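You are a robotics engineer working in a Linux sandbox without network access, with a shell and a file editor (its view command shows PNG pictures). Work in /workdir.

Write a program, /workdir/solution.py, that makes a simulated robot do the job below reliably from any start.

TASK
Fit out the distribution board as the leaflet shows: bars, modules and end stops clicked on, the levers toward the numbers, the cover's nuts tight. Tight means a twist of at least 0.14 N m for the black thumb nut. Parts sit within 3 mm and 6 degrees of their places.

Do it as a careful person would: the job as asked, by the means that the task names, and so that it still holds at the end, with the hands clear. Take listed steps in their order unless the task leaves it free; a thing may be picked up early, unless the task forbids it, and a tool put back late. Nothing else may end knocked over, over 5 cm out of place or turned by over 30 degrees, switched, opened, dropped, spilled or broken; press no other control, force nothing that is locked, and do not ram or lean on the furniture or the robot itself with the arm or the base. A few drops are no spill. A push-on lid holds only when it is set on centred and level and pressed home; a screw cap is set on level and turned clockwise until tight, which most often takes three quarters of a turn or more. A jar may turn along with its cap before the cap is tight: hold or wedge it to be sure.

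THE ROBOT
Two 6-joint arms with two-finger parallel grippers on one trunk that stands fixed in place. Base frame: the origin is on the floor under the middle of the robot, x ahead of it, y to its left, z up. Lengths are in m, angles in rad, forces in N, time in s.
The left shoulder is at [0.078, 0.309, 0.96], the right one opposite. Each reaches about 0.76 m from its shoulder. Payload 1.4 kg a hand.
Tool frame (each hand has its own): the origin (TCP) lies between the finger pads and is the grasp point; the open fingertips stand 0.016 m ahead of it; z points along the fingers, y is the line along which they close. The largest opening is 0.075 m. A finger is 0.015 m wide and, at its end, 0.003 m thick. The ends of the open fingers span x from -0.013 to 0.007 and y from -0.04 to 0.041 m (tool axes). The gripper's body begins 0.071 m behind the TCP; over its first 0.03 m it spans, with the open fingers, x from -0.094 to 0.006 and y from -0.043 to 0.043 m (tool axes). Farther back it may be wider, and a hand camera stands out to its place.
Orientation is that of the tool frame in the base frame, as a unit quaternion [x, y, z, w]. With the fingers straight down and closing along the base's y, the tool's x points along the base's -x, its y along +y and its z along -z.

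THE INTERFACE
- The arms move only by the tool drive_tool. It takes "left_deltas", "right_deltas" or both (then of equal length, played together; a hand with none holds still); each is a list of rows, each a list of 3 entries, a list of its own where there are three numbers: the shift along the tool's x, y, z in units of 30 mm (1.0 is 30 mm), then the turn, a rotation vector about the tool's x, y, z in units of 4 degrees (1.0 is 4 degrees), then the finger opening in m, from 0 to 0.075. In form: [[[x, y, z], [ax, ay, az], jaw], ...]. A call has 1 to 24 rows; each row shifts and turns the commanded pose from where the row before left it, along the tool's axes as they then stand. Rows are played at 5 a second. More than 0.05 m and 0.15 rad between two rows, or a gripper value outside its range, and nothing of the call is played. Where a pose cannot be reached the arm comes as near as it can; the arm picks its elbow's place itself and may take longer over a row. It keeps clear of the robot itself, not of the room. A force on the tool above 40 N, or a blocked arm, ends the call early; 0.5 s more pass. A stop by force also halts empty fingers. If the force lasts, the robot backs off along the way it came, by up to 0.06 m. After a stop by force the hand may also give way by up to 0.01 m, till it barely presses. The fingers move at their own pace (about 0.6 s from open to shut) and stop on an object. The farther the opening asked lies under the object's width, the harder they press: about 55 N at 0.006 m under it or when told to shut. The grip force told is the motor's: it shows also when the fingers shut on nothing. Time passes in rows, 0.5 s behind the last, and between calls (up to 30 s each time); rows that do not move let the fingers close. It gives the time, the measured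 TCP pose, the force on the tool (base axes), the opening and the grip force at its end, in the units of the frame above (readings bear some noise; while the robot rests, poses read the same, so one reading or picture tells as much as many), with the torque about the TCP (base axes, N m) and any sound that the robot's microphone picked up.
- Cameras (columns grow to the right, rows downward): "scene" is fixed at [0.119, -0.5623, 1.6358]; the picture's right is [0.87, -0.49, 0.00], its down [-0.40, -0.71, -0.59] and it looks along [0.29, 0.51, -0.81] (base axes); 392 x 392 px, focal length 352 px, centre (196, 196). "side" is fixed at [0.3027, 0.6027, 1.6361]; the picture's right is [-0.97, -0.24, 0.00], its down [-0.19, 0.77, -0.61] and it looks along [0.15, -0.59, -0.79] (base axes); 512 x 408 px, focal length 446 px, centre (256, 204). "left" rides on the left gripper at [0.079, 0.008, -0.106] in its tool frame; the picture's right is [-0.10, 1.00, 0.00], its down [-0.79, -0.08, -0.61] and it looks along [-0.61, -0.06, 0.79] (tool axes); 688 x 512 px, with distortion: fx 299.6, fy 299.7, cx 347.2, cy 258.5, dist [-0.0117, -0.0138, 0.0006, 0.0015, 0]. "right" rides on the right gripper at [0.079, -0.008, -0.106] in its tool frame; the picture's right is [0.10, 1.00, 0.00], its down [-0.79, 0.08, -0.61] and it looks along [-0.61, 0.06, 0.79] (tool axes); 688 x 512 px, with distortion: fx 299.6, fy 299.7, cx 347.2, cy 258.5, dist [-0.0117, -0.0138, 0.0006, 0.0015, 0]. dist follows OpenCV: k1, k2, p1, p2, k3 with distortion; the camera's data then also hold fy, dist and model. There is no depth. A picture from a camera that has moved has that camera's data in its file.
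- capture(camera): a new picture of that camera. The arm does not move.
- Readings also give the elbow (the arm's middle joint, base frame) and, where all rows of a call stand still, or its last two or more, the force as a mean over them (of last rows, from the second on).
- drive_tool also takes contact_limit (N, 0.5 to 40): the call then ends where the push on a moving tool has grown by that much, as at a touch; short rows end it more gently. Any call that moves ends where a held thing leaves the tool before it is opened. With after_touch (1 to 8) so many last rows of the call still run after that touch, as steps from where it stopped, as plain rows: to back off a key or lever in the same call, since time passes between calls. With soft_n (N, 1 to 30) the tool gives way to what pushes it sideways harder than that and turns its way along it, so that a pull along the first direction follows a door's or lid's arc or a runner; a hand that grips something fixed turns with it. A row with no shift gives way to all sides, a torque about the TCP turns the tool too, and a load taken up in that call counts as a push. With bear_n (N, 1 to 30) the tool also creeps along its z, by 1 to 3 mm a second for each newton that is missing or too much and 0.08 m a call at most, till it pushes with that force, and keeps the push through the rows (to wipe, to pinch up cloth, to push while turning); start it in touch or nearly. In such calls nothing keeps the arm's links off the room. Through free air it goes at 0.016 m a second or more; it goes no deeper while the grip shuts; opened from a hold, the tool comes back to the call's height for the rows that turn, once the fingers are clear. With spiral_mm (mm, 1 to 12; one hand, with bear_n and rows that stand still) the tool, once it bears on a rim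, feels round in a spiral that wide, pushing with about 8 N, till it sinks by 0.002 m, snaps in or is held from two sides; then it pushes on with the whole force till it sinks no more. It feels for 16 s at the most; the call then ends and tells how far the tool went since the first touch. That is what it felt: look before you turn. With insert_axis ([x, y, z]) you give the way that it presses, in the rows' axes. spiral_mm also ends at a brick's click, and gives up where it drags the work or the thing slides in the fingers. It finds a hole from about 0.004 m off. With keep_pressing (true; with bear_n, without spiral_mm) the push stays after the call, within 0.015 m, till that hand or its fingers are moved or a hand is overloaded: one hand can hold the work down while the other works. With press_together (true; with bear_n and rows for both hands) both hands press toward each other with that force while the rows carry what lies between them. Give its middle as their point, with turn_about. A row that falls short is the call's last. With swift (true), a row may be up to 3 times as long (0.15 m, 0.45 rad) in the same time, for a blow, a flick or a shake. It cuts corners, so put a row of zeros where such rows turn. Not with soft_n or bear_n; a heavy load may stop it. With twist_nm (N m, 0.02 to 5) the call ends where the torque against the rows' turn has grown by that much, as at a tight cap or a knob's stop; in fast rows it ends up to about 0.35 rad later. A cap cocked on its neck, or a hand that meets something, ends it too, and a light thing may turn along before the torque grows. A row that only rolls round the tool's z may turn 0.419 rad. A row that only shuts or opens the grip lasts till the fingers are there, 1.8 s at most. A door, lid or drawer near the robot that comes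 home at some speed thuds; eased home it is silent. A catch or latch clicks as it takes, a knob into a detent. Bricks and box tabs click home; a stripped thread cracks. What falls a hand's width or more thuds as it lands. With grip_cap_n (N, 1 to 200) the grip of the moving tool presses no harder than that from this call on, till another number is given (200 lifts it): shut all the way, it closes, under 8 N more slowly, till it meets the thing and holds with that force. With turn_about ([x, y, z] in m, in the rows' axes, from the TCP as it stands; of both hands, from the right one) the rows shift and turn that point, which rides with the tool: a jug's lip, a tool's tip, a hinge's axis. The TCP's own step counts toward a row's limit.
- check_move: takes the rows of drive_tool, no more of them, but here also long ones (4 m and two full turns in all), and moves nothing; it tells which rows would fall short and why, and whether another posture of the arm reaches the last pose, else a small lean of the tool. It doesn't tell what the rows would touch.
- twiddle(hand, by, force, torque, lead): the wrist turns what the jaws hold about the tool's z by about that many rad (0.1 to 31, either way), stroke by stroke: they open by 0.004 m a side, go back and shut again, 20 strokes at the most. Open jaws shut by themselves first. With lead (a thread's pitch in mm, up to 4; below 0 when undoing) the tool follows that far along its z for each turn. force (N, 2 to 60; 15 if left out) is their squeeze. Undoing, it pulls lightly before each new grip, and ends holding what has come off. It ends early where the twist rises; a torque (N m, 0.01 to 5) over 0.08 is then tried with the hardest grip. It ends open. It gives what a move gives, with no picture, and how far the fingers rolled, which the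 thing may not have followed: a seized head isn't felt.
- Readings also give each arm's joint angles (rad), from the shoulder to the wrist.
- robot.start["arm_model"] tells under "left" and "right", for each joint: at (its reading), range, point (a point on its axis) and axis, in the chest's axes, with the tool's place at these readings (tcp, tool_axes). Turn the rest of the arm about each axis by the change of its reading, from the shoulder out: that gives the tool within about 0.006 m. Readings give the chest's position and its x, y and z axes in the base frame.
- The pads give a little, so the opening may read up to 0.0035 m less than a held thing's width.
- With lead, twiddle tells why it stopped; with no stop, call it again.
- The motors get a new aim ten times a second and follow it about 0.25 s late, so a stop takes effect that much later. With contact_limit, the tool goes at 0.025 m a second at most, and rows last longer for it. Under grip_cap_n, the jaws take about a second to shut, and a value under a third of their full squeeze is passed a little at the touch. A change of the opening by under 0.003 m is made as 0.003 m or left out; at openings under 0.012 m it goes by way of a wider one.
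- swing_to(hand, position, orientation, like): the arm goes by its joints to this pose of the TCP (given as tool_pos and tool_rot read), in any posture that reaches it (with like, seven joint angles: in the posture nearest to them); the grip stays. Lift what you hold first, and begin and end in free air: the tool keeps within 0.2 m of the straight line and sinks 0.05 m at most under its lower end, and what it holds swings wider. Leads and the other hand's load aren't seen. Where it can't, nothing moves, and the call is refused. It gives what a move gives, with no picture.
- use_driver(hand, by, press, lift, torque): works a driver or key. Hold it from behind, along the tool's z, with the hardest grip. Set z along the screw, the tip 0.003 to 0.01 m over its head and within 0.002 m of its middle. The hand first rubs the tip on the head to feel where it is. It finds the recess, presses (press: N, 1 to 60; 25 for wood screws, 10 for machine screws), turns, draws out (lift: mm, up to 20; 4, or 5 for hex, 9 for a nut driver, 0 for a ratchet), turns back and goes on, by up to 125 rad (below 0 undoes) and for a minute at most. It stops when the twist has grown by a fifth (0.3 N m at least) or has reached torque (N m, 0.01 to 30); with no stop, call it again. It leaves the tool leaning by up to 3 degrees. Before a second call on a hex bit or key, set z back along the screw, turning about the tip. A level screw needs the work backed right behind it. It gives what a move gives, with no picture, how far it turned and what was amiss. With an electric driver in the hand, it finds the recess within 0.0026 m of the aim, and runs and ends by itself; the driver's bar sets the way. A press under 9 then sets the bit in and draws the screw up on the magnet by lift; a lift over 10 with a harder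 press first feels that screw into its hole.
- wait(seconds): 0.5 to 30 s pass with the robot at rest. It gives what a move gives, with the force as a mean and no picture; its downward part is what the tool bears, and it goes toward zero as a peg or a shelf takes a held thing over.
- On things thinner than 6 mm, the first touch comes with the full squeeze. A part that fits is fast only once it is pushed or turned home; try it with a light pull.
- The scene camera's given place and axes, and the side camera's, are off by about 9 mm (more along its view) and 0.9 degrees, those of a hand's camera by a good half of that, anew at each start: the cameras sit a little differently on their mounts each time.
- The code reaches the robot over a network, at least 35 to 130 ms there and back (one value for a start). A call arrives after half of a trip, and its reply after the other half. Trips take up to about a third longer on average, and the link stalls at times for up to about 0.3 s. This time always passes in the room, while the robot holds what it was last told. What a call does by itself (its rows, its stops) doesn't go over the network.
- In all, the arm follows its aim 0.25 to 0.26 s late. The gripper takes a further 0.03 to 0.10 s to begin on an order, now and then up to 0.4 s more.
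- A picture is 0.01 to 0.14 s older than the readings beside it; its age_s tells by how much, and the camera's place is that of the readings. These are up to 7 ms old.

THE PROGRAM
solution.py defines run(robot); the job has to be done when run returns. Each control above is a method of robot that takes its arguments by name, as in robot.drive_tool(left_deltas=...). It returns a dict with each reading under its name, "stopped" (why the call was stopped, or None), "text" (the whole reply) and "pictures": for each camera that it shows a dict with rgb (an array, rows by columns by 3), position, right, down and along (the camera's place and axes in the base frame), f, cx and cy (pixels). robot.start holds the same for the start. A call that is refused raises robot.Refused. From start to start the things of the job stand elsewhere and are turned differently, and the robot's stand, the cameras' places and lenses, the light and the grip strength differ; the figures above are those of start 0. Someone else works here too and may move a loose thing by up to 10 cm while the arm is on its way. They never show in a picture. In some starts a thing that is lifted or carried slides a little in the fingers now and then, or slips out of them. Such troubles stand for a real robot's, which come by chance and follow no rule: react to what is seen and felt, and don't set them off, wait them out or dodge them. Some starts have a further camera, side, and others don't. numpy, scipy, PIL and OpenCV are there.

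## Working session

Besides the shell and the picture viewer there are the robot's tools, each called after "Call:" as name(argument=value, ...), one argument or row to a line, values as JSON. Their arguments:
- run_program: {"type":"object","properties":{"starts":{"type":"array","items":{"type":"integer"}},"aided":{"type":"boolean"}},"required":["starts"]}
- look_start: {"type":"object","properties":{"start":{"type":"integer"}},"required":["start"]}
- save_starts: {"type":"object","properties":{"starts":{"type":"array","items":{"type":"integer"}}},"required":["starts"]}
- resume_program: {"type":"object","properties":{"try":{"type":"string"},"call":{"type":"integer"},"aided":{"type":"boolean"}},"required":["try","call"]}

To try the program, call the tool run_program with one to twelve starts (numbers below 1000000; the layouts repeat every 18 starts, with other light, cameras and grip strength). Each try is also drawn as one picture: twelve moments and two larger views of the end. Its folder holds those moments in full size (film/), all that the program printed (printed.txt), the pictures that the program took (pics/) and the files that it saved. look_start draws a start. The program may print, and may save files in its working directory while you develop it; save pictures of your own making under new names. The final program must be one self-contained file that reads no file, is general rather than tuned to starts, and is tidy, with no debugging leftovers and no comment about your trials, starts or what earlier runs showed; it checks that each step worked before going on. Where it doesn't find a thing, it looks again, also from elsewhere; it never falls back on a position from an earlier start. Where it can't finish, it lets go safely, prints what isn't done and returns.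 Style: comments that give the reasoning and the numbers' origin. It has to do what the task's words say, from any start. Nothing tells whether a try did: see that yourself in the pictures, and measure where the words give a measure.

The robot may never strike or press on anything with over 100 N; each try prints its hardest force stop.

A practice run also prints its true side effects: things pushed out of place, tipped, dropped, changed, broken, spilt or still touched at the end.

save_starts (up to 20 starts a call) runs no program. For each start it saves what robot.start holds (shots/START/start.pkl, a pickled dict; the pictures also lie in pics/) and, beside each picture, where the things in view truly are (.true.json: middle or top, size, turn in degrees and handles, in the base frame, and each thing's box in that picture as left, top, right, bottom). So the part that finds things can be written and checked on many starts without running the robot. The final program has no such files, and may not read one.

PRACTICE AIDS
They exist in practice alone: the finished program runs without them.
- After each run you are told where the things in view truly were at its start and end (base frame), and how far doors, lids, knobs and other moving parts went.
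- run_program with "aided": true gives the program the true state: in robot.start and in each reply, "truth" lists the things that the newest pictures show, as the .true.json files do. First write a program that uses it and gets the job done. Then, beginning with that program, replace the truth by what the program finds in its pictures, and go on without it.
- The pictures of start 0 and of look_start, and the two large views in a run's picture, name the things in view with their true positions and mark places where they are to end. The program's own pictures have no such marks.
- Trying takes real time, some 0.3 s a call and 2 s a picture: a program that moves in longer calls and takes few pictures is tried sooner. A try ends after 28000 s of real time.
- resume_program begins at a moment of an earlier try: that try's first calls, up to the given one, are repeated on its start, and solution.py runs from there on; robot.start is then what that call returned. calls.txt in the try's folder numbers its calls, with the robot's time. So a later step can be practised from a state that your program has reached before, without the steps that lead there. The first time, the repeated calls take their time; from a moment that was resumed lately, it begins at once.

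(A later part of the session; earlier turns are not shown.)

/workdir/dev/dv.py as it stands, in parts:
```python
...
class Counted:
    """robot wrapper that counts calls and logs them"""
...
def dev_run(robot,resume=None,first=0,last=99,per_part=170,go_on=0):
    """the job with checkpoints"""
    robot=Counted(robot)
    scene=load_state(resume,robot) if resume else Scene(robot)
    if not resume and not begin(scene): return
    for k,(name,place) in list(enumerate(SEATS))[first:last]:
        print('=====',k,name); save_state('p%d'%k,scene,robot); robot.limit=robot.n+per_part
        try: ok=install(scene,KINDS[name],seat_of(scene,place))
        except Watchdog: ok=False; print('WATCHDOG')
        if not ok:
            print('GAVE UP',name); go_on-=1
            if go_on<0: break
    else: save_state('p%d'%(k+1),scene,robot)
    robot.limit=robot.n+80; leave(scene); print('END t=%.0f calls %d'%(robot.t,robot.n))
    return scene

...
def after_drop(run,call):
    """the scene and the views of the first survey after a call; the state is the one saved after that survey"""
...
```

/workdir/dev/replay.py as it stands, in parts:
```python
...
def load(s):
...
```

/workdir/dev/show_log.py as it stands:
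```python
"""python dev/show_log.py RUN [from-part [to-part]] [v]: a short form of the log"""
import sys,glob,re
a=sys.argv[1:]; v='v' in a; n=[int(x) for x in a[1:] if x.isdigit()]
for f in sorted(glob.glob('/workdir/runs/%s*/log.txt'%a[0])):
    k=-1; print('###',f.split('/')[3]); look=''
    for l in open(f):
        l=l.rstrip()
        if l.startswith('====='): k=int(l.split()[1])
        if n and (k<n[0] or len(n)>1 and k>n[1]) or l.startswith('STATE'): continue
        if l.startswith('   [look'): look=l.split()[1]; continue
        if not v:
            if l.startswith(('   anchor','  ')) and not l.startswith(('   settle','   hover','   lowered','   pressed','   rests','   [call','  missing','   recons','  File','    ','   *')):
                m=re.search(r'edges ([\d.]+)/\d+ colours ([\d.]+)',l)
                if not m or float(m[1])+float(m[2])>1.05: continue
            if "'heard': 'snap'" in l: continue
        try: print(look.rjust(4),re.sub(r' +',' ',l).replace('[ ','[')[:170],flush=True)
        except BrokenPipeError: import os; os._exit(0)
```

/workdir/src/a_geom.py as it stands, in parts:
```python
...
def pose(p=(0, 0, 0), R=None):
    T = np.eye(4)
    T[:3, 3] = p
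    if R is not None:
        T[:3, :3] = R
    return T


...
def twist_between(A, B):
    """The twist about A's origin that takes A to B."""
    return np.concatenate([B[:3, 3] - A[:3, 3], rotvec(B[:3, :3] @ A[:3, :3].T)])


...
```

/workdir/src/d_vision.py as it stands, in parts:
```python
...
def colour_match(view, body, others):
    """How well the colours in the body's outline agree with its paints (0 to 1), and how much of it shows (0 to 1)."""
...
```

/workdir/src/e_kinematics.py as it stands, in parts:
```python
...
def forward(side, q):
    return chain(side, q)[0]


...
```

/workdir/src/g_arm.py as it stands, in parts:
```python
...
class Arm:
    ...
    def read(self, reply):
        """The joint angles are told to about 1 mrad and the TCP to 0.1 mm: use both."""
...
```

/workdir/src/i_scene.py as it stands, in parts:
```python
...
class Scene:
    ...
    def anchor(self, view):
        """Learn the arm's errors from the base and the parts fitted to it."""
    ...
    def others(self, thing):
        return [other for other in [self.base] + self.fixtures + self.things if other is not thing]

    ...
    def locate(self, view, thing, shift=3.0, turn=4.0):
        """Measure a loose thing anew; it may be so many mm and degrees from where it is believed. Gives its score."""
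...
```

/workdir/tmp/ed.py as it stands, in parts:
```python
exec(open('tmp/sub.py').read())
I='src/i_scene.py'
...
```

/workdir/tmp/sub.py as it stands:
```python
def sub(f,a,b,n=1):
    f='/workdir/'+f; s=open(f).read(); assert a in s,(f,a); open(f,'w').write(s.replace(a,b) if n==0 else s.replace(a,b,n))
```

```bash
cd /workdir; python dev/show_log.py 052_start131 19 19 | cut -c1-190 | head -120
```

```text
### 052_start131
     ===== 19 thumb nut
     PLAN thumb nut piR50/22 seR50/22 piR10/22 fiR10/22 1.7 t=1874 call 1153 cpu 335
1158 thumb nut: the fingers do not get round the thumb nut
1158 PLAN thumb nut piR50/22 seR50/22 piR10/22 fiR10/22 2.1 t=1890 call 1160 cpu 339
1164 thumb nut: the fingers do not get round the thumb nut
1164 PLAN thumb nut piR50/22 seR50/22 piR10/22 fiR10/22 2.4 t=1902 call 1166 cpu 344
1170  settle 5 [1.426 0.13 2.487] miss 2.3 room 0.85 [-12.5 -1.2 1.4]
1178 PLAN thumb nut seR51/22 piR10/22 fiR10/22 1.5 t=1920 call 1178 cpu 348
1184 PLAN thumb nut piR10/22 fiR10/22 0.1 t=1932 call 1184 cpu 350
1188  settle 5 [1.328 1.723 0.689] miss 2.2 room 0.92 [2.7 0. -0.4]
1196 PLAN thumb nut fiR10/22 0.1 t=1946 call 1196 cpu 352
1198  settle 3 [2.937 2.511 4.98 ] miss 4.1 room 0.63 [1.5 0. 1.5]
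1203  settle 4 [0.762 0.912 1.878] miss 1.3 room 0.67 [0.8 0.8 0.8]
1203  hover off [0.8 0.9 8.9] turn [0.2 -0.6 0.2] F [0.8 0.8 0.8] w 20.4 [0.485 0.093 0.817]
1203  lowered off [2.7 1.8 4.2] turn [0.2 -0.7 0.4] F [-6.9 -1.9 1. ] w 20.4 [0.485 0.093 0.817] aim [0. 0.]
1203  pressed off [5.9 6.8 6. ] turn [0.4 -0.7 0.8] F [2.3 1.1 -0.5] w 20.4 [0.485 0.093 0.817] False
1203  settle 4 [-0.202 1.316 0.896] miss 1.4 room 0.68 [-7.3 -1.9 -1.2]
1203  hover off [-1.7 0.3 7.9] turn [-0. 0. 0.2] F [-7.3 -1.9 -1.2] w 20.4 [0.485 0.093 0.817]
1203  lowered off [0. 2.1 4.1] turn [0.1 -0.1 0.5] F [5.8 1.2 3.3] w 20.4 [0.485 0.093 0.817] aim [0. 0.]
1203  pressed off [3.3 7. 6.2] turn [0.1 -0.1 1.1] F [-5.4 -1.5 -2.3] w 20.4 [0.485 0.093 0.817] False
1203  settle 4 [1.454 1.617 1.5 ] miss 2.2 room 0.68 [0.8 0.9 -0.4]
1203  hover off [-0. -0.6 8.5] turn [0.2 -0.5 0.1] F [0.8 0.9 -0.4] w 20.4 [0.485 0.093 0.817]
1203  lowered off [1.5 -0.2 5.7] turn [0.2 -1. 0.1] F [0.8 1.2 2.3] w 20.4 [0.485 0.093 0.817] aim [0. 0.]
1203  pressed off [4.1 5.6 6.2] turn [0.5 -0.9 0.8] F [7.5 2.4 -1.2] w 20.4 [0.485 0.093 0.817] False
1225  settle 4 [0.764 0.935 0.294] miss 1.2 room 0.68 [0. 0.9 -1. ]
1225  hover off [-1.8 -1.1 7.3] turn [0. 0.3 0.2] F [0. 0.9 -1. ] w 20.4 [0.485 0.093 0.817]
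1225  lowered off [-0.1 0.4 3.7] turn [0.1 -0.4 0.4] F [-4.4 -1.4 1.1] w 20.4 [0.485 0.093 0.817] aim [-0.2 0. ]
1225  pressed off [2.8 5.1 6.3] turn [0.2 -0.4 1. ] F [-0.1 -0.6 0.4] w 20.4 [0.485 0.093 0.817] False
1225  settle 4 [2.238 1.385 2.593] miss 2.7 room 0.68 [2.1 0.6 0.8]
1225  hover off [-0.7 -1.7 9.6] turn [0.2 -0.4 0. ] F [2.1 0.6 0.8] w 20.4 [0.485 0.093 0.817]
1225  lowered off [-1.6 -0.7 4.3] turn [0.2 -0.4 0.3] F [1.2 0.4 3.8] w 20.4 [0.485 0.093 0.817] aim [-0.5 -0.7]
1225  pressed off [0.5 4. 5.1] turn [0.3 -0.1 0.8] F [-10.2 -3. -1.3] w 20.4 [0.485 0.093 0.817] False
1225  settle 4 [0.241 1.238 0.276] miss 1.3 room 0.68 [3.4 1.7 0.7]
1225  hover off [-1.5 -1.9 7.3] turn [0. -0.1 0.2] F [3.4 1.7 0.7] w 20.4 [0.485 0.093 0.817]
1225  lowered off [0.4 -1. 4.9] turn [0.1 -0.4 0.4] F [-1.2 0.1 0.8] w 20.4 [0.485 0.093 0.817] aim [-0. -0.7]
1225  pressed off [3.6 4.8 6.9] turn [0.2 -0.4 0.8] F [-5. -1.5 -1.3] w 20.4 [0.485 0.093 0.817] False
1247  settle 4 [0.329 1.735 2.625] miss 1.9 room 0.68 [5.8 2.1 -0.7]
1247  hover off [-2.4 0.1 9.6] turn [0.2 0. 0. ] F [5.8 2.1 -0.7] w 20.4 [0.485 0.093 0.817]
1247  lowered off [-1.9 2.2 4.5] turn [0.3 -0.4 0.4] F [-1.7 -0.9 2.5] w 20.4 [0.485 0.093 0.817] aim [-0.7 0.5]
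1247  pressed off [0.4 8. 4.7] turn [0.4 -0.3 1. ] F [-1.7 -0.5 -1.3] w 20.4 [0.485 0.093 0.817] False
1247  settle 4 [0.432 1.122 1.621] miss 1.3 room 0.68 [1.3 -0.3 0.7]
1247  hover off [-1.6 -1.7 8.6] turn [0.1 -0.2 0.1] F [1.3 -0.3 0.7] w 20.4 [0.485 0.093 0.817]
1247  lowered off [-0.8 -0.3 4.2] turn [0.2 -0.6 0.1] F [2.2 2.6 2.3] w 20.4 [0.485 0.093 0.817] aim [-0.7 0.3]
1247  pressed off [-0.7 5.3 4.8] turn [0.3 -0.2 0.8] F [-3.9 -1.6 -1.7] w 20.4 [0.485 0.093 0.817] False
1247  settle 4 [-0.066 0.909 0.354] miss 0.9 room 0.68 [-3.7 -0.7 -0.2]
1247  hover off [-1.1 -1.2 7.4] turn [0. 0. 0.2] F [-3.7 -0.7 -0.2] w 20.4 [0.485 0.093 0.817]
1247  lowered off [0.1 0.9 3.8] turn [0.1 -0.2 0.5] F [2.7 1.5 1.6] w 20.4 [0.485 0.093 0.817] aim [0.3 0.7]
1247  pressed off [1.9 5.7 5.7] turn [0.2 -0.2 1.1] F [-2.6 -1. -1. ] w 20.4 [0.485 0.093 0.817] False
1269  settle 4 [0.325 1.789 0.648] miss 1.8 room 0.68 [4.3 1.9 0.4]
1269  hover off [-0.8 -2.6 7.6] turn [0. 0.1 0.1] F [4.3 1.9 0.4] w 20.4 [0.485 0.093 0.817]
1269  lowered off [-1.2 -1.8 2.4] turn [0. -0.1 0.2] F [-2.3 -0.2 1. ] w 20.4 [0.485 0.093 0.817] aim [-0. -1.5]
1269  pressed off [0.4 3.2 4.5] turn [0.3 0.1 0.9] F [-3.6 -1.9 -1.4] w 20.4 [0.485 0.093 0.817] False
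1269  settle 4 [1.153 1.251 1.354] miss 1.7 room 0.68 [0.8 -0.4 -0.4]
1269  hover off [-0.6 -0.8 8.4] turn [0. 0.1 0.2] F [0.8 -0.4 -0.4] w 20.4 [0.485 0.093 0.817]
1269  lowered off [-0.6 0.9 2.4] turn [0.1 -0.4 0.4] F [6.4 1.1 2.6] w 20.4 [0.485 0.093 0.817] aim [-1.2 0.8]
1269  pressed off [0.7 6.6 4.5] turn [0.3 -0.2 1. ] F [-1.3 -0.6 -1.6] w 20.4 [0.485 0.093 0.817] False
1269  settle 4 [1.898 0.981 1.795] miss 2.2 room 0.68 [1.4 1.5 0.6]
1269  hover off [1.5 -3.1 8.8] turn [0.2 -0.2 -0. ] F [1.4 1.5 0.6] w 20.4 [0.485 0.093 0.817]
1269  lowered off [1.1 -2.2 3.1] turn [0.1 -0.4 0.1] F [2.8 1.5 2.1] w 20.4 [0.485 0.093 0.817] aim [0.5 -1.3]
1269  pressed off [2.7 2.4 4.8] turn [0.2 -0.3 0.7] F [-2.6 -1.6 -0.6] w 20.4 [0.485 0.093 0.817] False
1269 thumb nut: the thumb nut does not go in
1293 SURVEY
1293  missing []
1293 PLAN thumb nut piR30/22 fiR30/22 1.1 t=2092 call 1318 cpu 363
1322  * slid [-0.2 -0. -0.4][-1.2 2. 0.7] 0.66 0.76
1328 PLAN thumb nut fiR32/22 0.9 t=2112 call 1328 cpu 364
1330 PLAN thumb nut fiR28/22 0.8 t=2117 call 1330 cpu 366
1332  settle 3 [0.106 1.336 0.609] miss 1.4 room 1.10 [3.3 0.7 0.7]
1337  settle 4 [0.903 1.13 1.538] miss 1.5 room 1.14 [2.1 0.2 0.2]
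1337  hover off [0.9 1.1 8.5] turn [0.1 -0.2 0. ] F [2.1 0.2 0.2] w 20.4 [0.485 0.093 0.817]
1337  lowered off [-0.3 1.8 2.6] turn [0. -0.1 0.2] F [-3.5 -1.2 1.2] w 20.4 [0.485 0.093 0.817] aim [0. 0.]
1337  pressed off [-1. 7.2 4.9] turn [0. 0.4 0.9] F [-2.6 -1. -0.8] w 20.4 [0.485 0.093 0.817] False
1337  settle 4 [-0.384 1.142 0.145] miss 1.2 room 1.14 [-4.9 -1. -0.2]
1337  hover off [0.6 0.7 7.1] turn [0.2 0.1 0.2] F [-4.9 -1. -0.2] w 20.4 [0.485 0.093 0.817]
1337  lowered off [2.7 1.6 3.4] turn [0. -0.3 0.2] F [-7.3 -2. 4.1] w 20.4 [0.485 0.093 0.817] aim [0.8 0.5]
1337  pressed off [3.5 6. 5.4] turn [0. -0. 0.7] F [-6.2 -2.8 -0.4] w 20.4 [0.485 0.093 0.817] False
1337  settle 4 [-0.712 0.808 0.078] miss 1.1 room 1.14 [-5.3 -1. 0.6]
1337  hover off [-1.1 -0.5 7.1] turn [0. 0. 0.1] F [-5.3 -1. 0.6] w 20.4 [0.485 0.093 0.817]
1337  lowered off [0.9 0.9 2.8] turn [0. -0.2 0.2] F [-4. -2.2 3.4] w 20.4 [0.485 0.093 0.817] aim [0.5 0.2]
1337  pressed off [1.1 5.6 4.4] turn [-0.1 0.2 0.8] F [-2.6 0.2 0.2] w 20.4 [0.485 0.093 0.817] False
1359  settle 4 [0.248 1.067 0.322] miss 1.1 room 1.15 [-1. 1. 0.]
1359  hover off [-0.9 -1.1 7.3] turn [0. -0.1 0.1] F [-1. 1. 0.] w 20.4 [0.485 0.093 0.817]
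1359  lowered off [0.5 -0. 3.4] turn [0.1 -0.4 0.1] F [-1. -0.7 2.1] w 20.4 [0.485 0.093 0.817] aim [-0. -0.2]
1359  pressed off [2.1 3.4 5.7] turn [0.1 -0.2 0.6] F [-4.7 -0.7 0. ] w 20.4 [0.485 0.093 0.817] False
1359  settle 4 [0.582 1.832 0.895] miss 1.9 room 1.15 [4.3 0.3 -0.3]
1359  hover off [-1.5 -0.7 7.9] turn [0. -0.3 0.2] F [4.3 0.3 -0.3] w 20.4 [0.485 0.093 0.817]
1359  lowered off [1.1 -0.4 4.1] turn [0.2 -0.7 0.2] F [0.3 0.3 1.6] w 20.4 [0.485 0.093 0.817] aim [-0.8 -0.5]
1359  pressed off [1.4 2.9 4.8] turn [0.1 -0.3 0.7] F [-0.8 -0.4 1. ] w 20.4 [0.485 0.093 0.817] False
1359  settle 4 [0.729 0.719 1.028] miss 1.1 room 1.15 [5.1 0.5 0.5]
1359  hover off [-2.7 -1.9 8. ] turn [0.1 -0. 0.1] F [5.1 0.5 0.5] w 20.4 [0.485 0.093 0.817]
1359  lowered off [-1.6 -0.9 2.8] turn [0.1 -0.2 0.2] F [-4.5 -0.9 2.6] w 20.4 [0.485 0.093 0.817] aim [-1. -0.5]
1359  pressed off [-1.5 2.1 3.6] turn [-0. 0.3 0.6] F [-4.5 -1.9 -0.3] w 20.4 [0.485 0.093 0.817] False
1383  locate thumb nut edges 0.25/82 colours 0.60 shown 1.00 [-3.048 2.876 -0.344] [0.437 -0.411 -0.293]
1383  rests [0. 0. 0.] [0. 0. 0.] 0.70
1383 PLAN thumb nut piR10/22 fiR10/22 0.8 t=2174 call 1383 cpu 382
1385  locate thumb nut edges 0.33/81 colours 0.61 shown 1.00 [-2.02 3.286 1.305] [-19.792 0.156 -1.674]
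1385 thumb nut: the thumb nut is not where it was
1385 SURVEY
1385  missing ['thumb nut']
1385 SURVEY
1385  missing []
1385 PLAN thumb nut piR10/22 ofR71/22 taL60/22 seL50/22 piR20/22 fiR20/22 4.2 t=2246 call 1424 cpu 399
1426  locate thumb nut edges 0.05/88 colours 0.62 shown 1.00 [-0.866 -2.509 0.05 ] [-0.006 0.002 -0.015]
1426 thumb nut: the thumb nut is not where it was
1426 SURVEY
1426  missing ['thumb nut']
1426 SURVEY
1426  missing ['thumb nut']
1426 SURVEY
1426  missing ['thumb nut']
1426 SURVEY
1426  missing []
1426 PLAN thumb nut piR30/22 fiR30/22 1.2 t=2370 call 1504 cpu 417
1506  locate thumb nut edges 0.08/76 colours 0.90 shown 1.00 [1.759 -4.881 0.258] [-0.019 -0.005 0.261]
1508  locate thumb nut edges 0.10/76 colours 0.74 shown 1.00 [0.045 -2.904 0.463] [-0.014 -0.001 -0.003]
1508 thumb nut: the fingers do not get round the thumb nut
1508 SURVEY
1508  missing []
1508 PLAN thumb nut piR50/22 seR50/22 piR10/22 fiR10/22 2.3 t=2412 call 1531 cpu 426
```

```bash
cd /workdir; cat > tmp/mv.py <<'E'
exec(open('dev/head.txt').read())
def moves(run):
    f=open(glob.glob('runs/%s/moves.pkl'%run)[0],'rb'); M=[]
    while 1:
        try: M.append(pickle.load(f))
        except EOFError: return M
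if __name__=='__main__':
  M=moves(sys.argv[1]); side=int(sys.argv[2]); a,b,st=map(int,sys.argv[3:6])
  R=[m for m in M if m['side']==side and a<=m['n']<=b]
  for i in range(0,len(R),st):
    G=R[i:i+st]; d=np.median([(forward(side,m['cmds'][-1])[:3,3]-forward(side,m['after'])[:3,3])/MM for m in G],0); dq=np.median([m['cmds'][-1]-m['after'] for m in G],0)*1e3
    print(G[0]['n'],d.round(1),dq.round(0),(G[-1]['x'][:6]*1e3).round(0),(G[-1]['x'][12:]*1e3).round(1),G[0]['who'] if st==1 else '',[m['stopped'][:20] for m in G if m['stopped']])
E
python tmp/mv.py 052_start131 -1 0 1400 20; grep -n "call" runs/052_start131/log.txt | grep -v -E "STATE|PLAN|'snap'" | cut -c1-220 | head -30
```

```text
1 [ 1.4  0.7 -0.6] [-1.  1. -4. -8. -7.  1.] [ 1. -2. -3. -2.  0. -0.] [-0.  -0.2 -0. ]  []
55 [-0.6 -0.1 -1.3] [-1. -1.  9. -8.  3. -0.] [ 1. -7.  5. -4.  1. -1.] [-0.4 -0.6  0. ]  []
95 [-1.4  1.4 -6.3] [  1.  -2.   6. -10.   3.  -0.] [  2. -10.   3.  -7.   1.   0.] [-0.3  0.1 -0.2]  []
120 [-1.3  1.4 -5.4] [ 3.  8.  1. -6.  3.  5.] [ 1. -3. -1. -4.  1.  2.] [-0.7  0.3 -0.1]  []
161 [0.5 0.8 2.1] [  2. -15.   4.  -0.   2.   1.] [-0. -4.  3. -1. -2.  1.] [-0.4 -1.6 -0.1]  []
214 [-0.6  2.2  0.1] [  4.  -6.   9. -10.   3.   4.] [ 1. -7.  8. -3.  1.  1.] [0.  0.4 0.2]  []
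246 [-0.2  1.2 -0.2] [ 1. -2.  5. -1. -2.  3.] [ 0. -6.  6.  2.  4.  0.] [-0.1 -0.2  0.1]  []
285 [0.7 1.3 1.4] [  3. -14.  16. -11.   1.   4.] [ 0. -5.  8. -4. -3.  2.] [-0.6 -1.6 -0.1]  []
318 [-2.5  1.4 -2.8] [  3.  -1.  15. -15.   4.   2.] [ 1. -3.  4. -5. -0.  1.] [0.4 0.7 0.4]  []
347 [-0.3  0.8  0.7] [ 2. -1.  4. -6.  0.  2.] [ 1.  3.  4. -6.  4.  1.] [-0.5 -0.2 -0.2]  []
424 [2.4 1.9 4.5] [  2.   1.  -1. -15.  -8.   2.] [  4. -16.  -6. -12.  -6.   2.] [-0.  -0.1 -0.4]  []
452 [0.7 3.6 2.3] [ 3.  1. -3. -8. -3.  5.] [ 3. -6. -6. -7. -5.  0.] [-0.1  0.1 -0.1]  []
497 [-0.5 -3.9 -3.8] [-4.  1. 16. -4.  7.  8.] [-1. -8.  1. -4. -0.  6.] [-0.1 -0.1  0.2]  []
557 [-1.9 -3.5 -4.4] [ -7.  -9.  25. -19.   4.   4.] [ -5. -14.  15.  -7.   5.   4.] [-0.1 -0.5  0.1]  []
584 [-4.8 -5.7 -1.7] [ -9. -18.  29. -13.   8.   1.] [ -4. -19.  10.  -5.   6.   1.] [-0.  -0.1  0. ]  []
621 [-4.8 -5.3 -4.7] [-11.   0.  20. -11.   4.  -0.] [ -4. -17.  12. -12.   1.   2.] [-0.1  0.2 -0.1]  []
647 [-2.9 -4.3 -1.7] [ -8.  -8.  19. -13.   3.   2.] [ -5. -14.  15. -12.   2.   4.] [-1.3 -0.2 -0.5]  []
673 [-3.7 -4.3 -3.1] [ -6. -10.  24. -15.   5.   7.] [ -4. -13.  14. -10.   3.   6.] [-0.  -0.1  0. ]  []
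699 [-0.  -3.9 -3.7] [-8.  1. 13. -8.  7.  8.] [ -5. -15.  12. -11.  -0.   6.] [-0.1 -0.  -0. ]  []
726 [ 0.7 -4.7 -2.9] [-9.  2. 15. -9. -0.  5.] [ -5. -11.  10.  -9.  -0.   5.] [-0.2 -0.9 -0.2]  []
768 [-4.8 -6.7 -2.5] [-12. -12.  27.  -6.   7.   5.] [ -5. -11.  15.  -6.   6.   5.] [-0.6 -0.7  0.1]  []
794 [-3.9 -3.8 -3.6] [-8. -2. 19. -6. 10.  3.] [ -5. -13.  14.   3.   4.   5.] [-0.7 -1.8  0. ]  []
862 [-2.4 -5.2 -4.1] [-8.  2. 16. -3. -2.  7.] [-4. -6.  9.  4. -0.  6.] [-0.3  0.3 -0. ]  []
907 [-6.8 -5.4 -1.4] [-17. -13.  26.  -9.   7.   2.] [ -5. -12.  15.  -4.   4.   6.] [-0.1 -0.1 -0. ]  []
935 [-4.3 -4.7 -4.3] [ -8.  -5.  24. -15.   4.   6.] [-4. -9. 15. -5.  6.  6.] [-0.5  0.4 -0.3]  []
987 [-2.2 -4.4 -4.1] [ -4.  -1.  28. -13.   5.   6.] [ -5. -10.  15.  -7.   4.   5.] [-0.6 -1.2 -0.1]  []
1016 [ 0.2 -2.9 -0.8] [ -6. -17.  24. -35.   3.  -1.] [-5. -5. 13. -7.  3.  2.] [-1.1 -0.6 -0.1]  []
1159 [-3.8 -9.   0.9] [-13. -24.  54. -27.   5.  -5.] [-5. -9. 15. -2.  6. -1.] [-0.2 -0.5  0.2]  []
1187 [-6.1 -6.9 -5.8] [-11. -10.  36. -18.  11.   7.] [ -5. -12.  15.  -7.   4.   4.] [-0.5 -0.3 -0.2]  []
1211 [-4.6 -8.7 -2. ] [-13. -15.  40. -16.   7.   4.] [ -5. -10.  15.  -7.   6.   4.] [-0.4 -0.5  0.2]  []
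1232 [-4.  -8.5 -2.2] [-13. -15.  46. -21.   7.   4.] [ -5. -13.  14.  -6.   6.   6.] [-2.4 -1.5  0.3]  []
1253 [-4.  -9.2 -2.7] [-15. -13.  39. -17.   6.   1.] [-5. -9. 15. -6.  5.  6.] [-1.5 -2.6 -0.3]  []
1274 [-3.2 -8.3 -2.5] [-13. -15.  35. -14.   5.   3.] [-5. -6. 15. -8.  4.  6.] [-0.3 -0.3 -0.5]  []
1295 [-3.3 -7.8 -3.6] [ -7.   1.  25. -11.   4.  10.] [-4. -1. 15. -5. -2.  6.] [-0.1  0.  -0.1]  []
1331 [-3.7 -8.2 -4.3] [-12.  -7.  31. -15.   7.  -1.] [-5. -7. 15. -8.  6.  3.] [-1.1 -1.8 -0.4]  []
1353 [-4.6 -8.6 -3.4] [-14. -12.  32. -14.   3.  -2.] [-4. -9. 15. -9.  4.  2.] [-0.2 -0.6 -0.1]  []
1374 [-4.9 -6.2 -3.1] [-12. -16.  31. -16.   5.   0.] [ -5. -11.  15.  -2.   6.   1.] [-1.2 -1.3  0.3]  []
588:   [call 505 drive_tool] stopped in row 3 (left hand): the held thing left the tool; the commanded pose is now the measured one {'stopped in row 3 (left hand)': 'the held thing left the tool; the commanded pose is no
1262:   [call 1142 drive_tool] stopped in row 4 (left hand): the torque grew by the amount asked; the commanded pose is now the measured one {'stopped in row 4 (left hand)': 'the torque grew by the amount asked; the comm
1264:   [call 1148 drive_tool] stopped in row 3 (left hand): the torque grew by the amount asked; the commanded pose is now the measured one {'stopped in row 3 (left hand)': 'the torque grew by the amount asked; the comm
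1508:END t=2453 calls 1554
```

```bash
cd /workdir; cat > tmp/mv2.py <<'E'
exec(open('tmp/mv.py').read().split("if __name__")[0])
for run in sorted(glob.glob('runs/%s*'%sys.argv[1])):
    M=moves(os.path.basename(run)); sw=[l.split()[0] for l in open(run+'/calls.txt') if 'swing' in l]
    print(run[-3:],'stops',[(m['n'],'LR'[m['side']<0],m['stopped'][30:42] if 0 else '') [:2] for m in M if m['stopped']],'swings',' '.join(sw))
    for side in (1,-1):
        R=[m for m in M if m['side']==side and m['who'][0]=='follow']
        print('  ','LR'[side<0],' '.join('%d:%.0f'%(R[i]['n'],np.median([m['cmds'][-1][0]-m['after'][0] for m in R[i:i+30]])*1e3) for i in range(0,len(R),30)))
E
python tmp/mv2.py 052
```

```text
120 stops [(449, 'R'), (1076, 'L'), (1082, 'L'), (1180, 'R'), (1189, 'R')] swings 453 1078 1084 1182 1191
   L 30:0 132:-1 165:1 198:2 343:2 429:-5 662:-8 810:-9 928:-9 964:-10 1005:-9 1049:-6
   R 41:-1 89:1 294:-1 395:-0 478:-3 526:2 576:-1 640:-4 706:-6 797:-3 865:-6 1095:-0 1143:-3
121 stops [(964, 'L'), (971, 'L'), (1136, 'R'), (1144, 'R')] swings 966 973 1138 1146
   L 30:2 147:2 256:2 313:5 377:2 695:6 799:4 896:6 945:8
   R 45:-2 112:-3 227:1 417:-1 456:-0 504:0 564:4 648:5 709:4 811:4 978:-2 1037:-2 1081:-2 1127:0
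122 stops [(107, 'L'), (139, 'L'), (510, 'R')] swings 108 140 511
   L 41:0 105:-0 218:-1 353:-1 643:5 779:3 869:3
   R 30:2 205:12 286:5 388:13 431:9 479:6 542:0 623:2 688:3 753:1 860:3
123 stops [(896, 'L'), (904, 'L'), (1033, 'R'), (1038, 'R')] swings 898 906 1035 1040
   L 30:1 94:2 167:2 253:-1 372:4 611:3 697:2 791:4 835:2 883:5
   R 46:2 185:2 223:-0 306:2 401:1 450:1 535:-1 579:4 669:5 742:6 937:9 982:11 1027:5
124 stops [(713, 'L'), (957, 'L'), (963, 'L'), (1097, 'R'), (1106, 'R')] swings 717 959 965 1099 1108
   L 30:-1 100:-1 179:1 290:2 673:5 737:-0 845:-1 891:-2 941:-0
   R 66:1 159:2 265:-1 330:1 375:1 425:2 484:-0 574:0 681:-6 780:-7 989:-8 1030:-8 1074:-5
125 stops [(304, 'R'), (643, 'R'), (705, 'L'), (1152, 'L'), (1158, 'L'), (1303, 'R'), (1312, 'R')] swings 306 644 707 1154 1160 1305 1314
   L 30:3 73:3 165:4 238:4 472:1 746:-2 903:2 1047:-1 1094:-5 1136:-5
   R 79:-2 176:3 269:2 408:-1 487:1 534:0 584:1 632:2 769:3 816:-3 875:-1 966:2 1029:-2 1196:1 1238:5 1284:5
126 stops [(916, 'L'), (922, 'L'), (1068, 'R'), (1077, 'R')] swings 918 924 1070 1079
   L 30:2 151:2 411:0 543:0 651:2 797:-1 840:-1 884:-1
   R 42:-2 110:2 194:-1 259:2 322:-1 369:1 437:-3 500:-2 660:0 743:-2 929:3 969:4 1014:10 1059:2
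127 stops [(1094, 'L'), (1100, 'L'), (1200, 'R'), (1207, 'R')] swings 1096 1102 1202 1209
   L 30:1 138:-0 337:1 713:2 830:2 911:2 1018:-2 1062:-0
   R 39:-0 177:-2 248:-3 313:-1 383:-3 433:-1 512:-3 561:-4 607:-1 668:-8 736:-4 820:-3 915:-1 965:-4 1141:-2 1190:-4
128 stops [(249, 'R'), (308, 'L'), (472, 'R'), (1078, 'L'), (1084, 'L'), (1210, 'R'), (1217, 'R')] swings 250 310 474 739 1080 1086 1212 1219
   L 30:1 109:4 215:2 383:4 681:2 833:-1 958:0 1003:-6 1047:-5
   R 64:-1 128:-0 233:2 295:1 404:-0 452:-0 521:1 569:0 633:1 709:-0 917:-1 1095:-11 1133:-7 1185:-7
129 stops [(446, 'R'), (1098, 'L'), (1103, 'L'), (1245, 'R'), (1251, 'R')] swings 447 1100 1105 1247 1253
   L 30:2 212:-0 348:0 713:2 807:-1 986:5 1029:3 1072:3
   R 44:0 93:3 157:1 227:-0 309:2 378:4 423:2 503:-1 557:1 606:-2 654:-1 738:-2 838:-3 898:-5 942:-8 1131:-7 1170:-5 1218:-2
130 stops [(253, 'R'), (928, 'L'), (936, 'L'), (1039, 'R'), (1045, 'R')] swings 254 930 938 1041 1047
   L 43:1 136:3 207:9 493:9 626:11 732:13 773:7 846:8 891:6 936:-2
   R 30:1 116:2 248:1 333:4 379:5 427:6 474:5 541:6 658:6 720:8 954:5 1003:1
131 stops [(505, 'L'), (1142, 'L'), (1148, 'L')] swings 507 1144 1150
   L 30:2 370:-1 458:-1 739:0 876:3 1046:2 1092:0 1137:2
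   R 39:-0 111:4 191:3 290:3 356:2 475:3 562:-9 629:-8 672:-8 720:-10 781:-10 869:-11 938:-7 1012:-11 1173:-13 1215:-13 1252:-15 1288:-11 1348:-14 1425:-15
```

```bash
cd /workdir; grep -h -B1 "rests" runs/052*/log.txt runs/047*/log.txt runs/050*/log.txt | grep -E "locate (busbar|cover|thumb|cable)" | awk '{print $2,$3,$4,$5,$6,$7}' | sed 's/\/[0-9]*//' | sort | awk '{k=$1; e=($2=="edges")?$3:$4; a[k]=a[k]" "e} END{for(k in a) print k,a[k]}'; python dev/looks.py 052_start122 908 910 z
```

```text
busbar  0.28 0.28 0.30 0.34 0.36 0.40 0.40 0.49 0.50 0.56 0.60 0.61 0.65 0.67 0.68 0.68 0.69 0.72 0.72 0.73 0.76 0.80 0.80
thumb  0.25 0.80 0.80 0.81 0.81 0.81 0.81 0.82 0.84 0.84 0.84 0.86 0.88 0.90 0.90 0.90 0.91 0.92 0.92 0.92 0.92 0.92 0.93 0.93 0.93 0.93 0.93 0.93 0.93 0.94 0.94 0.94 0.94 0.94 0.95 0.95 0.95 0.95
cover  0.72 0.72 0.73 0.74 0.74 0.76 0.76 0.77 0.77 0.78 0.78 0.78 0.79 0.80 0.80 0.81 0.82 0.83 0.85
cable  0.73 0.73 0.73 0.74 0.74 0.75 0.75 0.75 0.76 0.76 0.76 0.76 0.76 0.76 0.76 0.76 0.76 0.76 0.76 0.77 0.77 0.77 0.77 0.77 0.78 0.78 0.78 0.78 0.78 0.78 0.78 0.78 0.79 0.79 0.79 0.79 0.79 0.79 0.79 0.79 0.80 0.80 0.80 0.80 0.80 0.81 0.81 0.81 0.81 0.81 0.81 0.81 0.81 0.81 0.81 0.81 0.81 0.82 0.83 0.83 0.83 0.83 0.85
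```

View /workdir/tmp/a.png

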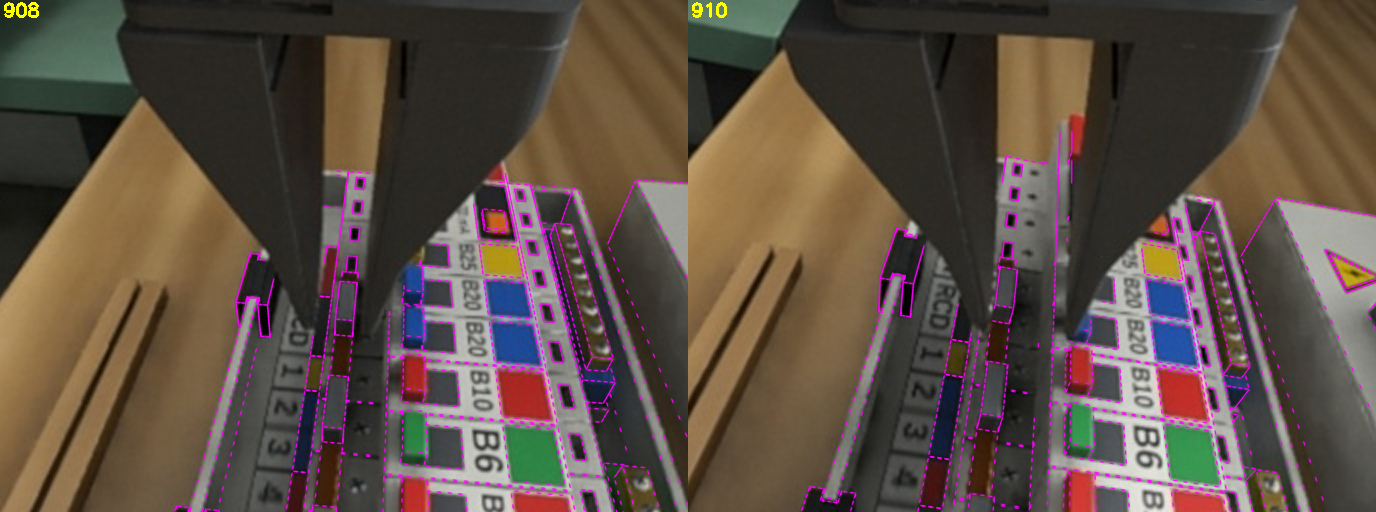

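```bash
cd /workdir; cat > tmp/e4.py <<'E'
exec(open('dev/head.txt').read())
sc,views,viewer=after_drop('052_start122',910); t=[t for t in sc.things if t.kind.name=='busbar'][0]; seat=t.T.copy()
order=[(k,s) for k in (0,3,4,2,5,1) for s in 'LR']
for o,v in zip(order,views):
    sc.anchor(v); t.T=seat.copy(); s=sc.locate(v,t,2,2); d=twist_between(seat,t.T); c=colour_match(v,t,sc.others(t))
    t.T=seat@pose((0.073,0,0)); s2=sc.locate(v,t,2,2); t.T=seat@pose((0,0,0.007)); s3=sc.locate(v,t,2,2); t.T=seat.copy()
    print(o,'%.2f'%s,d[:3]/MM,d[3:]/DEG,np.round(c,2),'absent %.2f'%s2,'high %.2f'%s3)
E
python tmp/e4.py
```

```text
Traceback (most recent call last):
  File "/workdir/tmp/e4.py", line 2, in <module>
    sc,views,viewer=after_drop('052_start122',910); t=[t for t in sc.things if t.kind.name=='busbar'][0]; seat=t.T.copy()
                    ~~~~~~~~~~^^^^^^^^^^^^^^^^^^^^
  File "/workdir/dev/dv.py", line 223, in after_drop
    sc,viewer=offline(d+'/a%d.state'%max(n for n in ns if n<=call),int(d.split('start')[1]))
              ~~~~~~~^^^^^^^^^^^^^^^^^^^^^^^^^^^^^^^^^^^^^^^^^^^^^^^^^^^^^^^^^^^^^^^^^^^^^^^
  File "/workdir/dev/dv.py", line 118, in offline
    robot=Stub(); robot.start=pickle.load(open(f'/workdir/shots/{start}/start.pkl','rb'))
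                                          ~~~~^^^^^^^^^^^^^^^^^^^^^^^^^^^^^^^^^^^^^^^^^^
FileNotFoundError: [Errno 2] No such file or directory: '/workdir/shots/122/start.pkl'
```

Call:
save_starts(
  starts=[120,121,122,123,124,125,126,127,128,129,130,131],
)

```text
shots/120: start.pkl, pics/000_scene.true.json, pics/000_right.true.json, pics/000_left.true.json, pics/000_side.true.json
shots/121: start.pkl, pics/000_scene.true.json, pics/000_right.true.json, pics/000_left.true.json, pics/000_side.true.json
shots/122: start.pkl, pics/000_scene.true.json, pics/000_right.true.json, pics/000_left.true.json, pics/000_side.true.json
shots/123: start.pkl, pics/000_scene.true.json, pics/000_right.true.json, pics/000_left.true.json, pics/000_side.true.json
shots/124: start.pkl, pics/000_scene.true.json, pics/000_right.true.json, pics/000_left.true.json, pics/000_side.true.json
shots/125: start.pkl, pics/000_scene.true.json, pics/000_right.true.json, pics/000_left.true.json, pics/000_side.true.json
shots/126: start.pkl, pics/000_scene.true.json, pics/000_right.true.json, pics/000_left.true.json, pics/000_side.true.json
shots/127: start.pkl, pics/000_scene.true.json, pics/000_right.true.json, pics/000_left.true.json, pics/000_side.true.json
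shots/128: start.pkl, pics/000_scene.true.json, pics/000_right.true.json, pics/000_left.true.json, pics/000_side.true.json
shots/129: start.pkl, pics/000_scene.true.json, pics/000_right.true.json, pics/000_left.true.json, pics/000_side.true.json
shots/130: start.pkl, pics/000_scene.true.json, pics/000_right.true.json, pics/000_left.true.json, pics/000_side.true.json
shots/131: start.pkl, pics/000_scene.true.json, pics/000_right.true.json, pics/000_left.true.json, pics/000_side.true.json
```

```bash
cd /workdir; python - <<'E'
exec(open('tmp/sub.py').read())
sub('dev/dv.py',"""    robot=Counted(robot)
    scene=load_state""","""    robot=Counted(robot)
    if not resume:
        d='/workdir/shots/'+os.getcwd().split('start')[-1]; os.makedirs(d,exist_ok=True)
        if not os.path.exists(d+'/start.pkl'): pickle.dump(dict(robot.start),open(d+'/start.pkl','wb'))
    scene=load_state""")
E
python tmp/e4.py
```

```text
(0, 'L') 0.92 [-0.811 -0.307 -0.732] [ 0.657  0.349 -0.054] [0.42 0.89] absent 0.92 high 0.99
(0, 'R') 1.07 [ 0.386  0.239 -0.265] [-0.786 -0.676 -0.303] [0.55 0.91] absent 0.20 high 1.05
(3, 'L') 1.30 [ 0.713 -0.527 -0.421] [ 0.037 -0.748  0.056] [0.62 0.89] absent 0.98 high 1.27
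(3, 'R') 1.27 [-0.225 -0.638  1.141] [-0.829 -0.644 -0.713] [0.62 0.92] absent 0.20 high 1.19
(4, 'L') 1.14 [-0.392 -1.15  -1.139] [-0.778 -0.539  0.027] [0.59 0.96] absent 0.55 high 1.08
(4, 'R') 0.78 [0. 0. 0.] [0. 0. 0.] [0.4 1. ] absent 0.49 high 0.75
(2, 'L') 0.00 [0. 0. 0.] [0. 0. 0.] [0. 0.] absent 0.57 high 0.00
(2, 'R') 0.00 [0. 0. 0.] [0. 0. 0.] [0. 0.] absent 0.00 high 0.00
(5, 'L') 0.00 [0. 0. 0.] [0. 0. 0.] [0. 0.] absent 0.00 high 0.00
(5, 'R') 1.02 [-0.953  0.052 -0.044] [ 0.108 -0.463  0.876] [0.6  0.86] absent 0.54 high 0.99
(1, 'L') 0.00 [0. 0. 0.] [0. 0. 0.] [0. 0.] absent 0.00 high 0.00
(1, 'R') 0.00 [0. 0. 0.] [0. 0. 0.] [0. 0.] absent 0.00 high 0.00
```

```bash
cd /workdir; python dev/looks.py 052_start131 1359 1383 1385 1426 1506 1508; grep -A3 SURVEY runs/052_start131/log.txt | tail -32 | grep -v -E "^--|SURVEY|STATE"
```

```text
  thumb nut [0.347 0.083 0.747] 1.54
  missing []
  missing ['thumb nut']
  thumb nut [ 0.445 -0.416  0.747] 1.07
  missing []
  missing ['thumb nut']
  missing ['thumb nut']
  missing ['thumb nut']
  thumb nut [ 0.625 -0.416  0.747] 1.05
  missing []
  thumb nut [ 0.713 -0.415  0.747] 1.08
  missing []
  thumb nut [ 0.573 -0.415  0.747] 1.00
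  missing []
```

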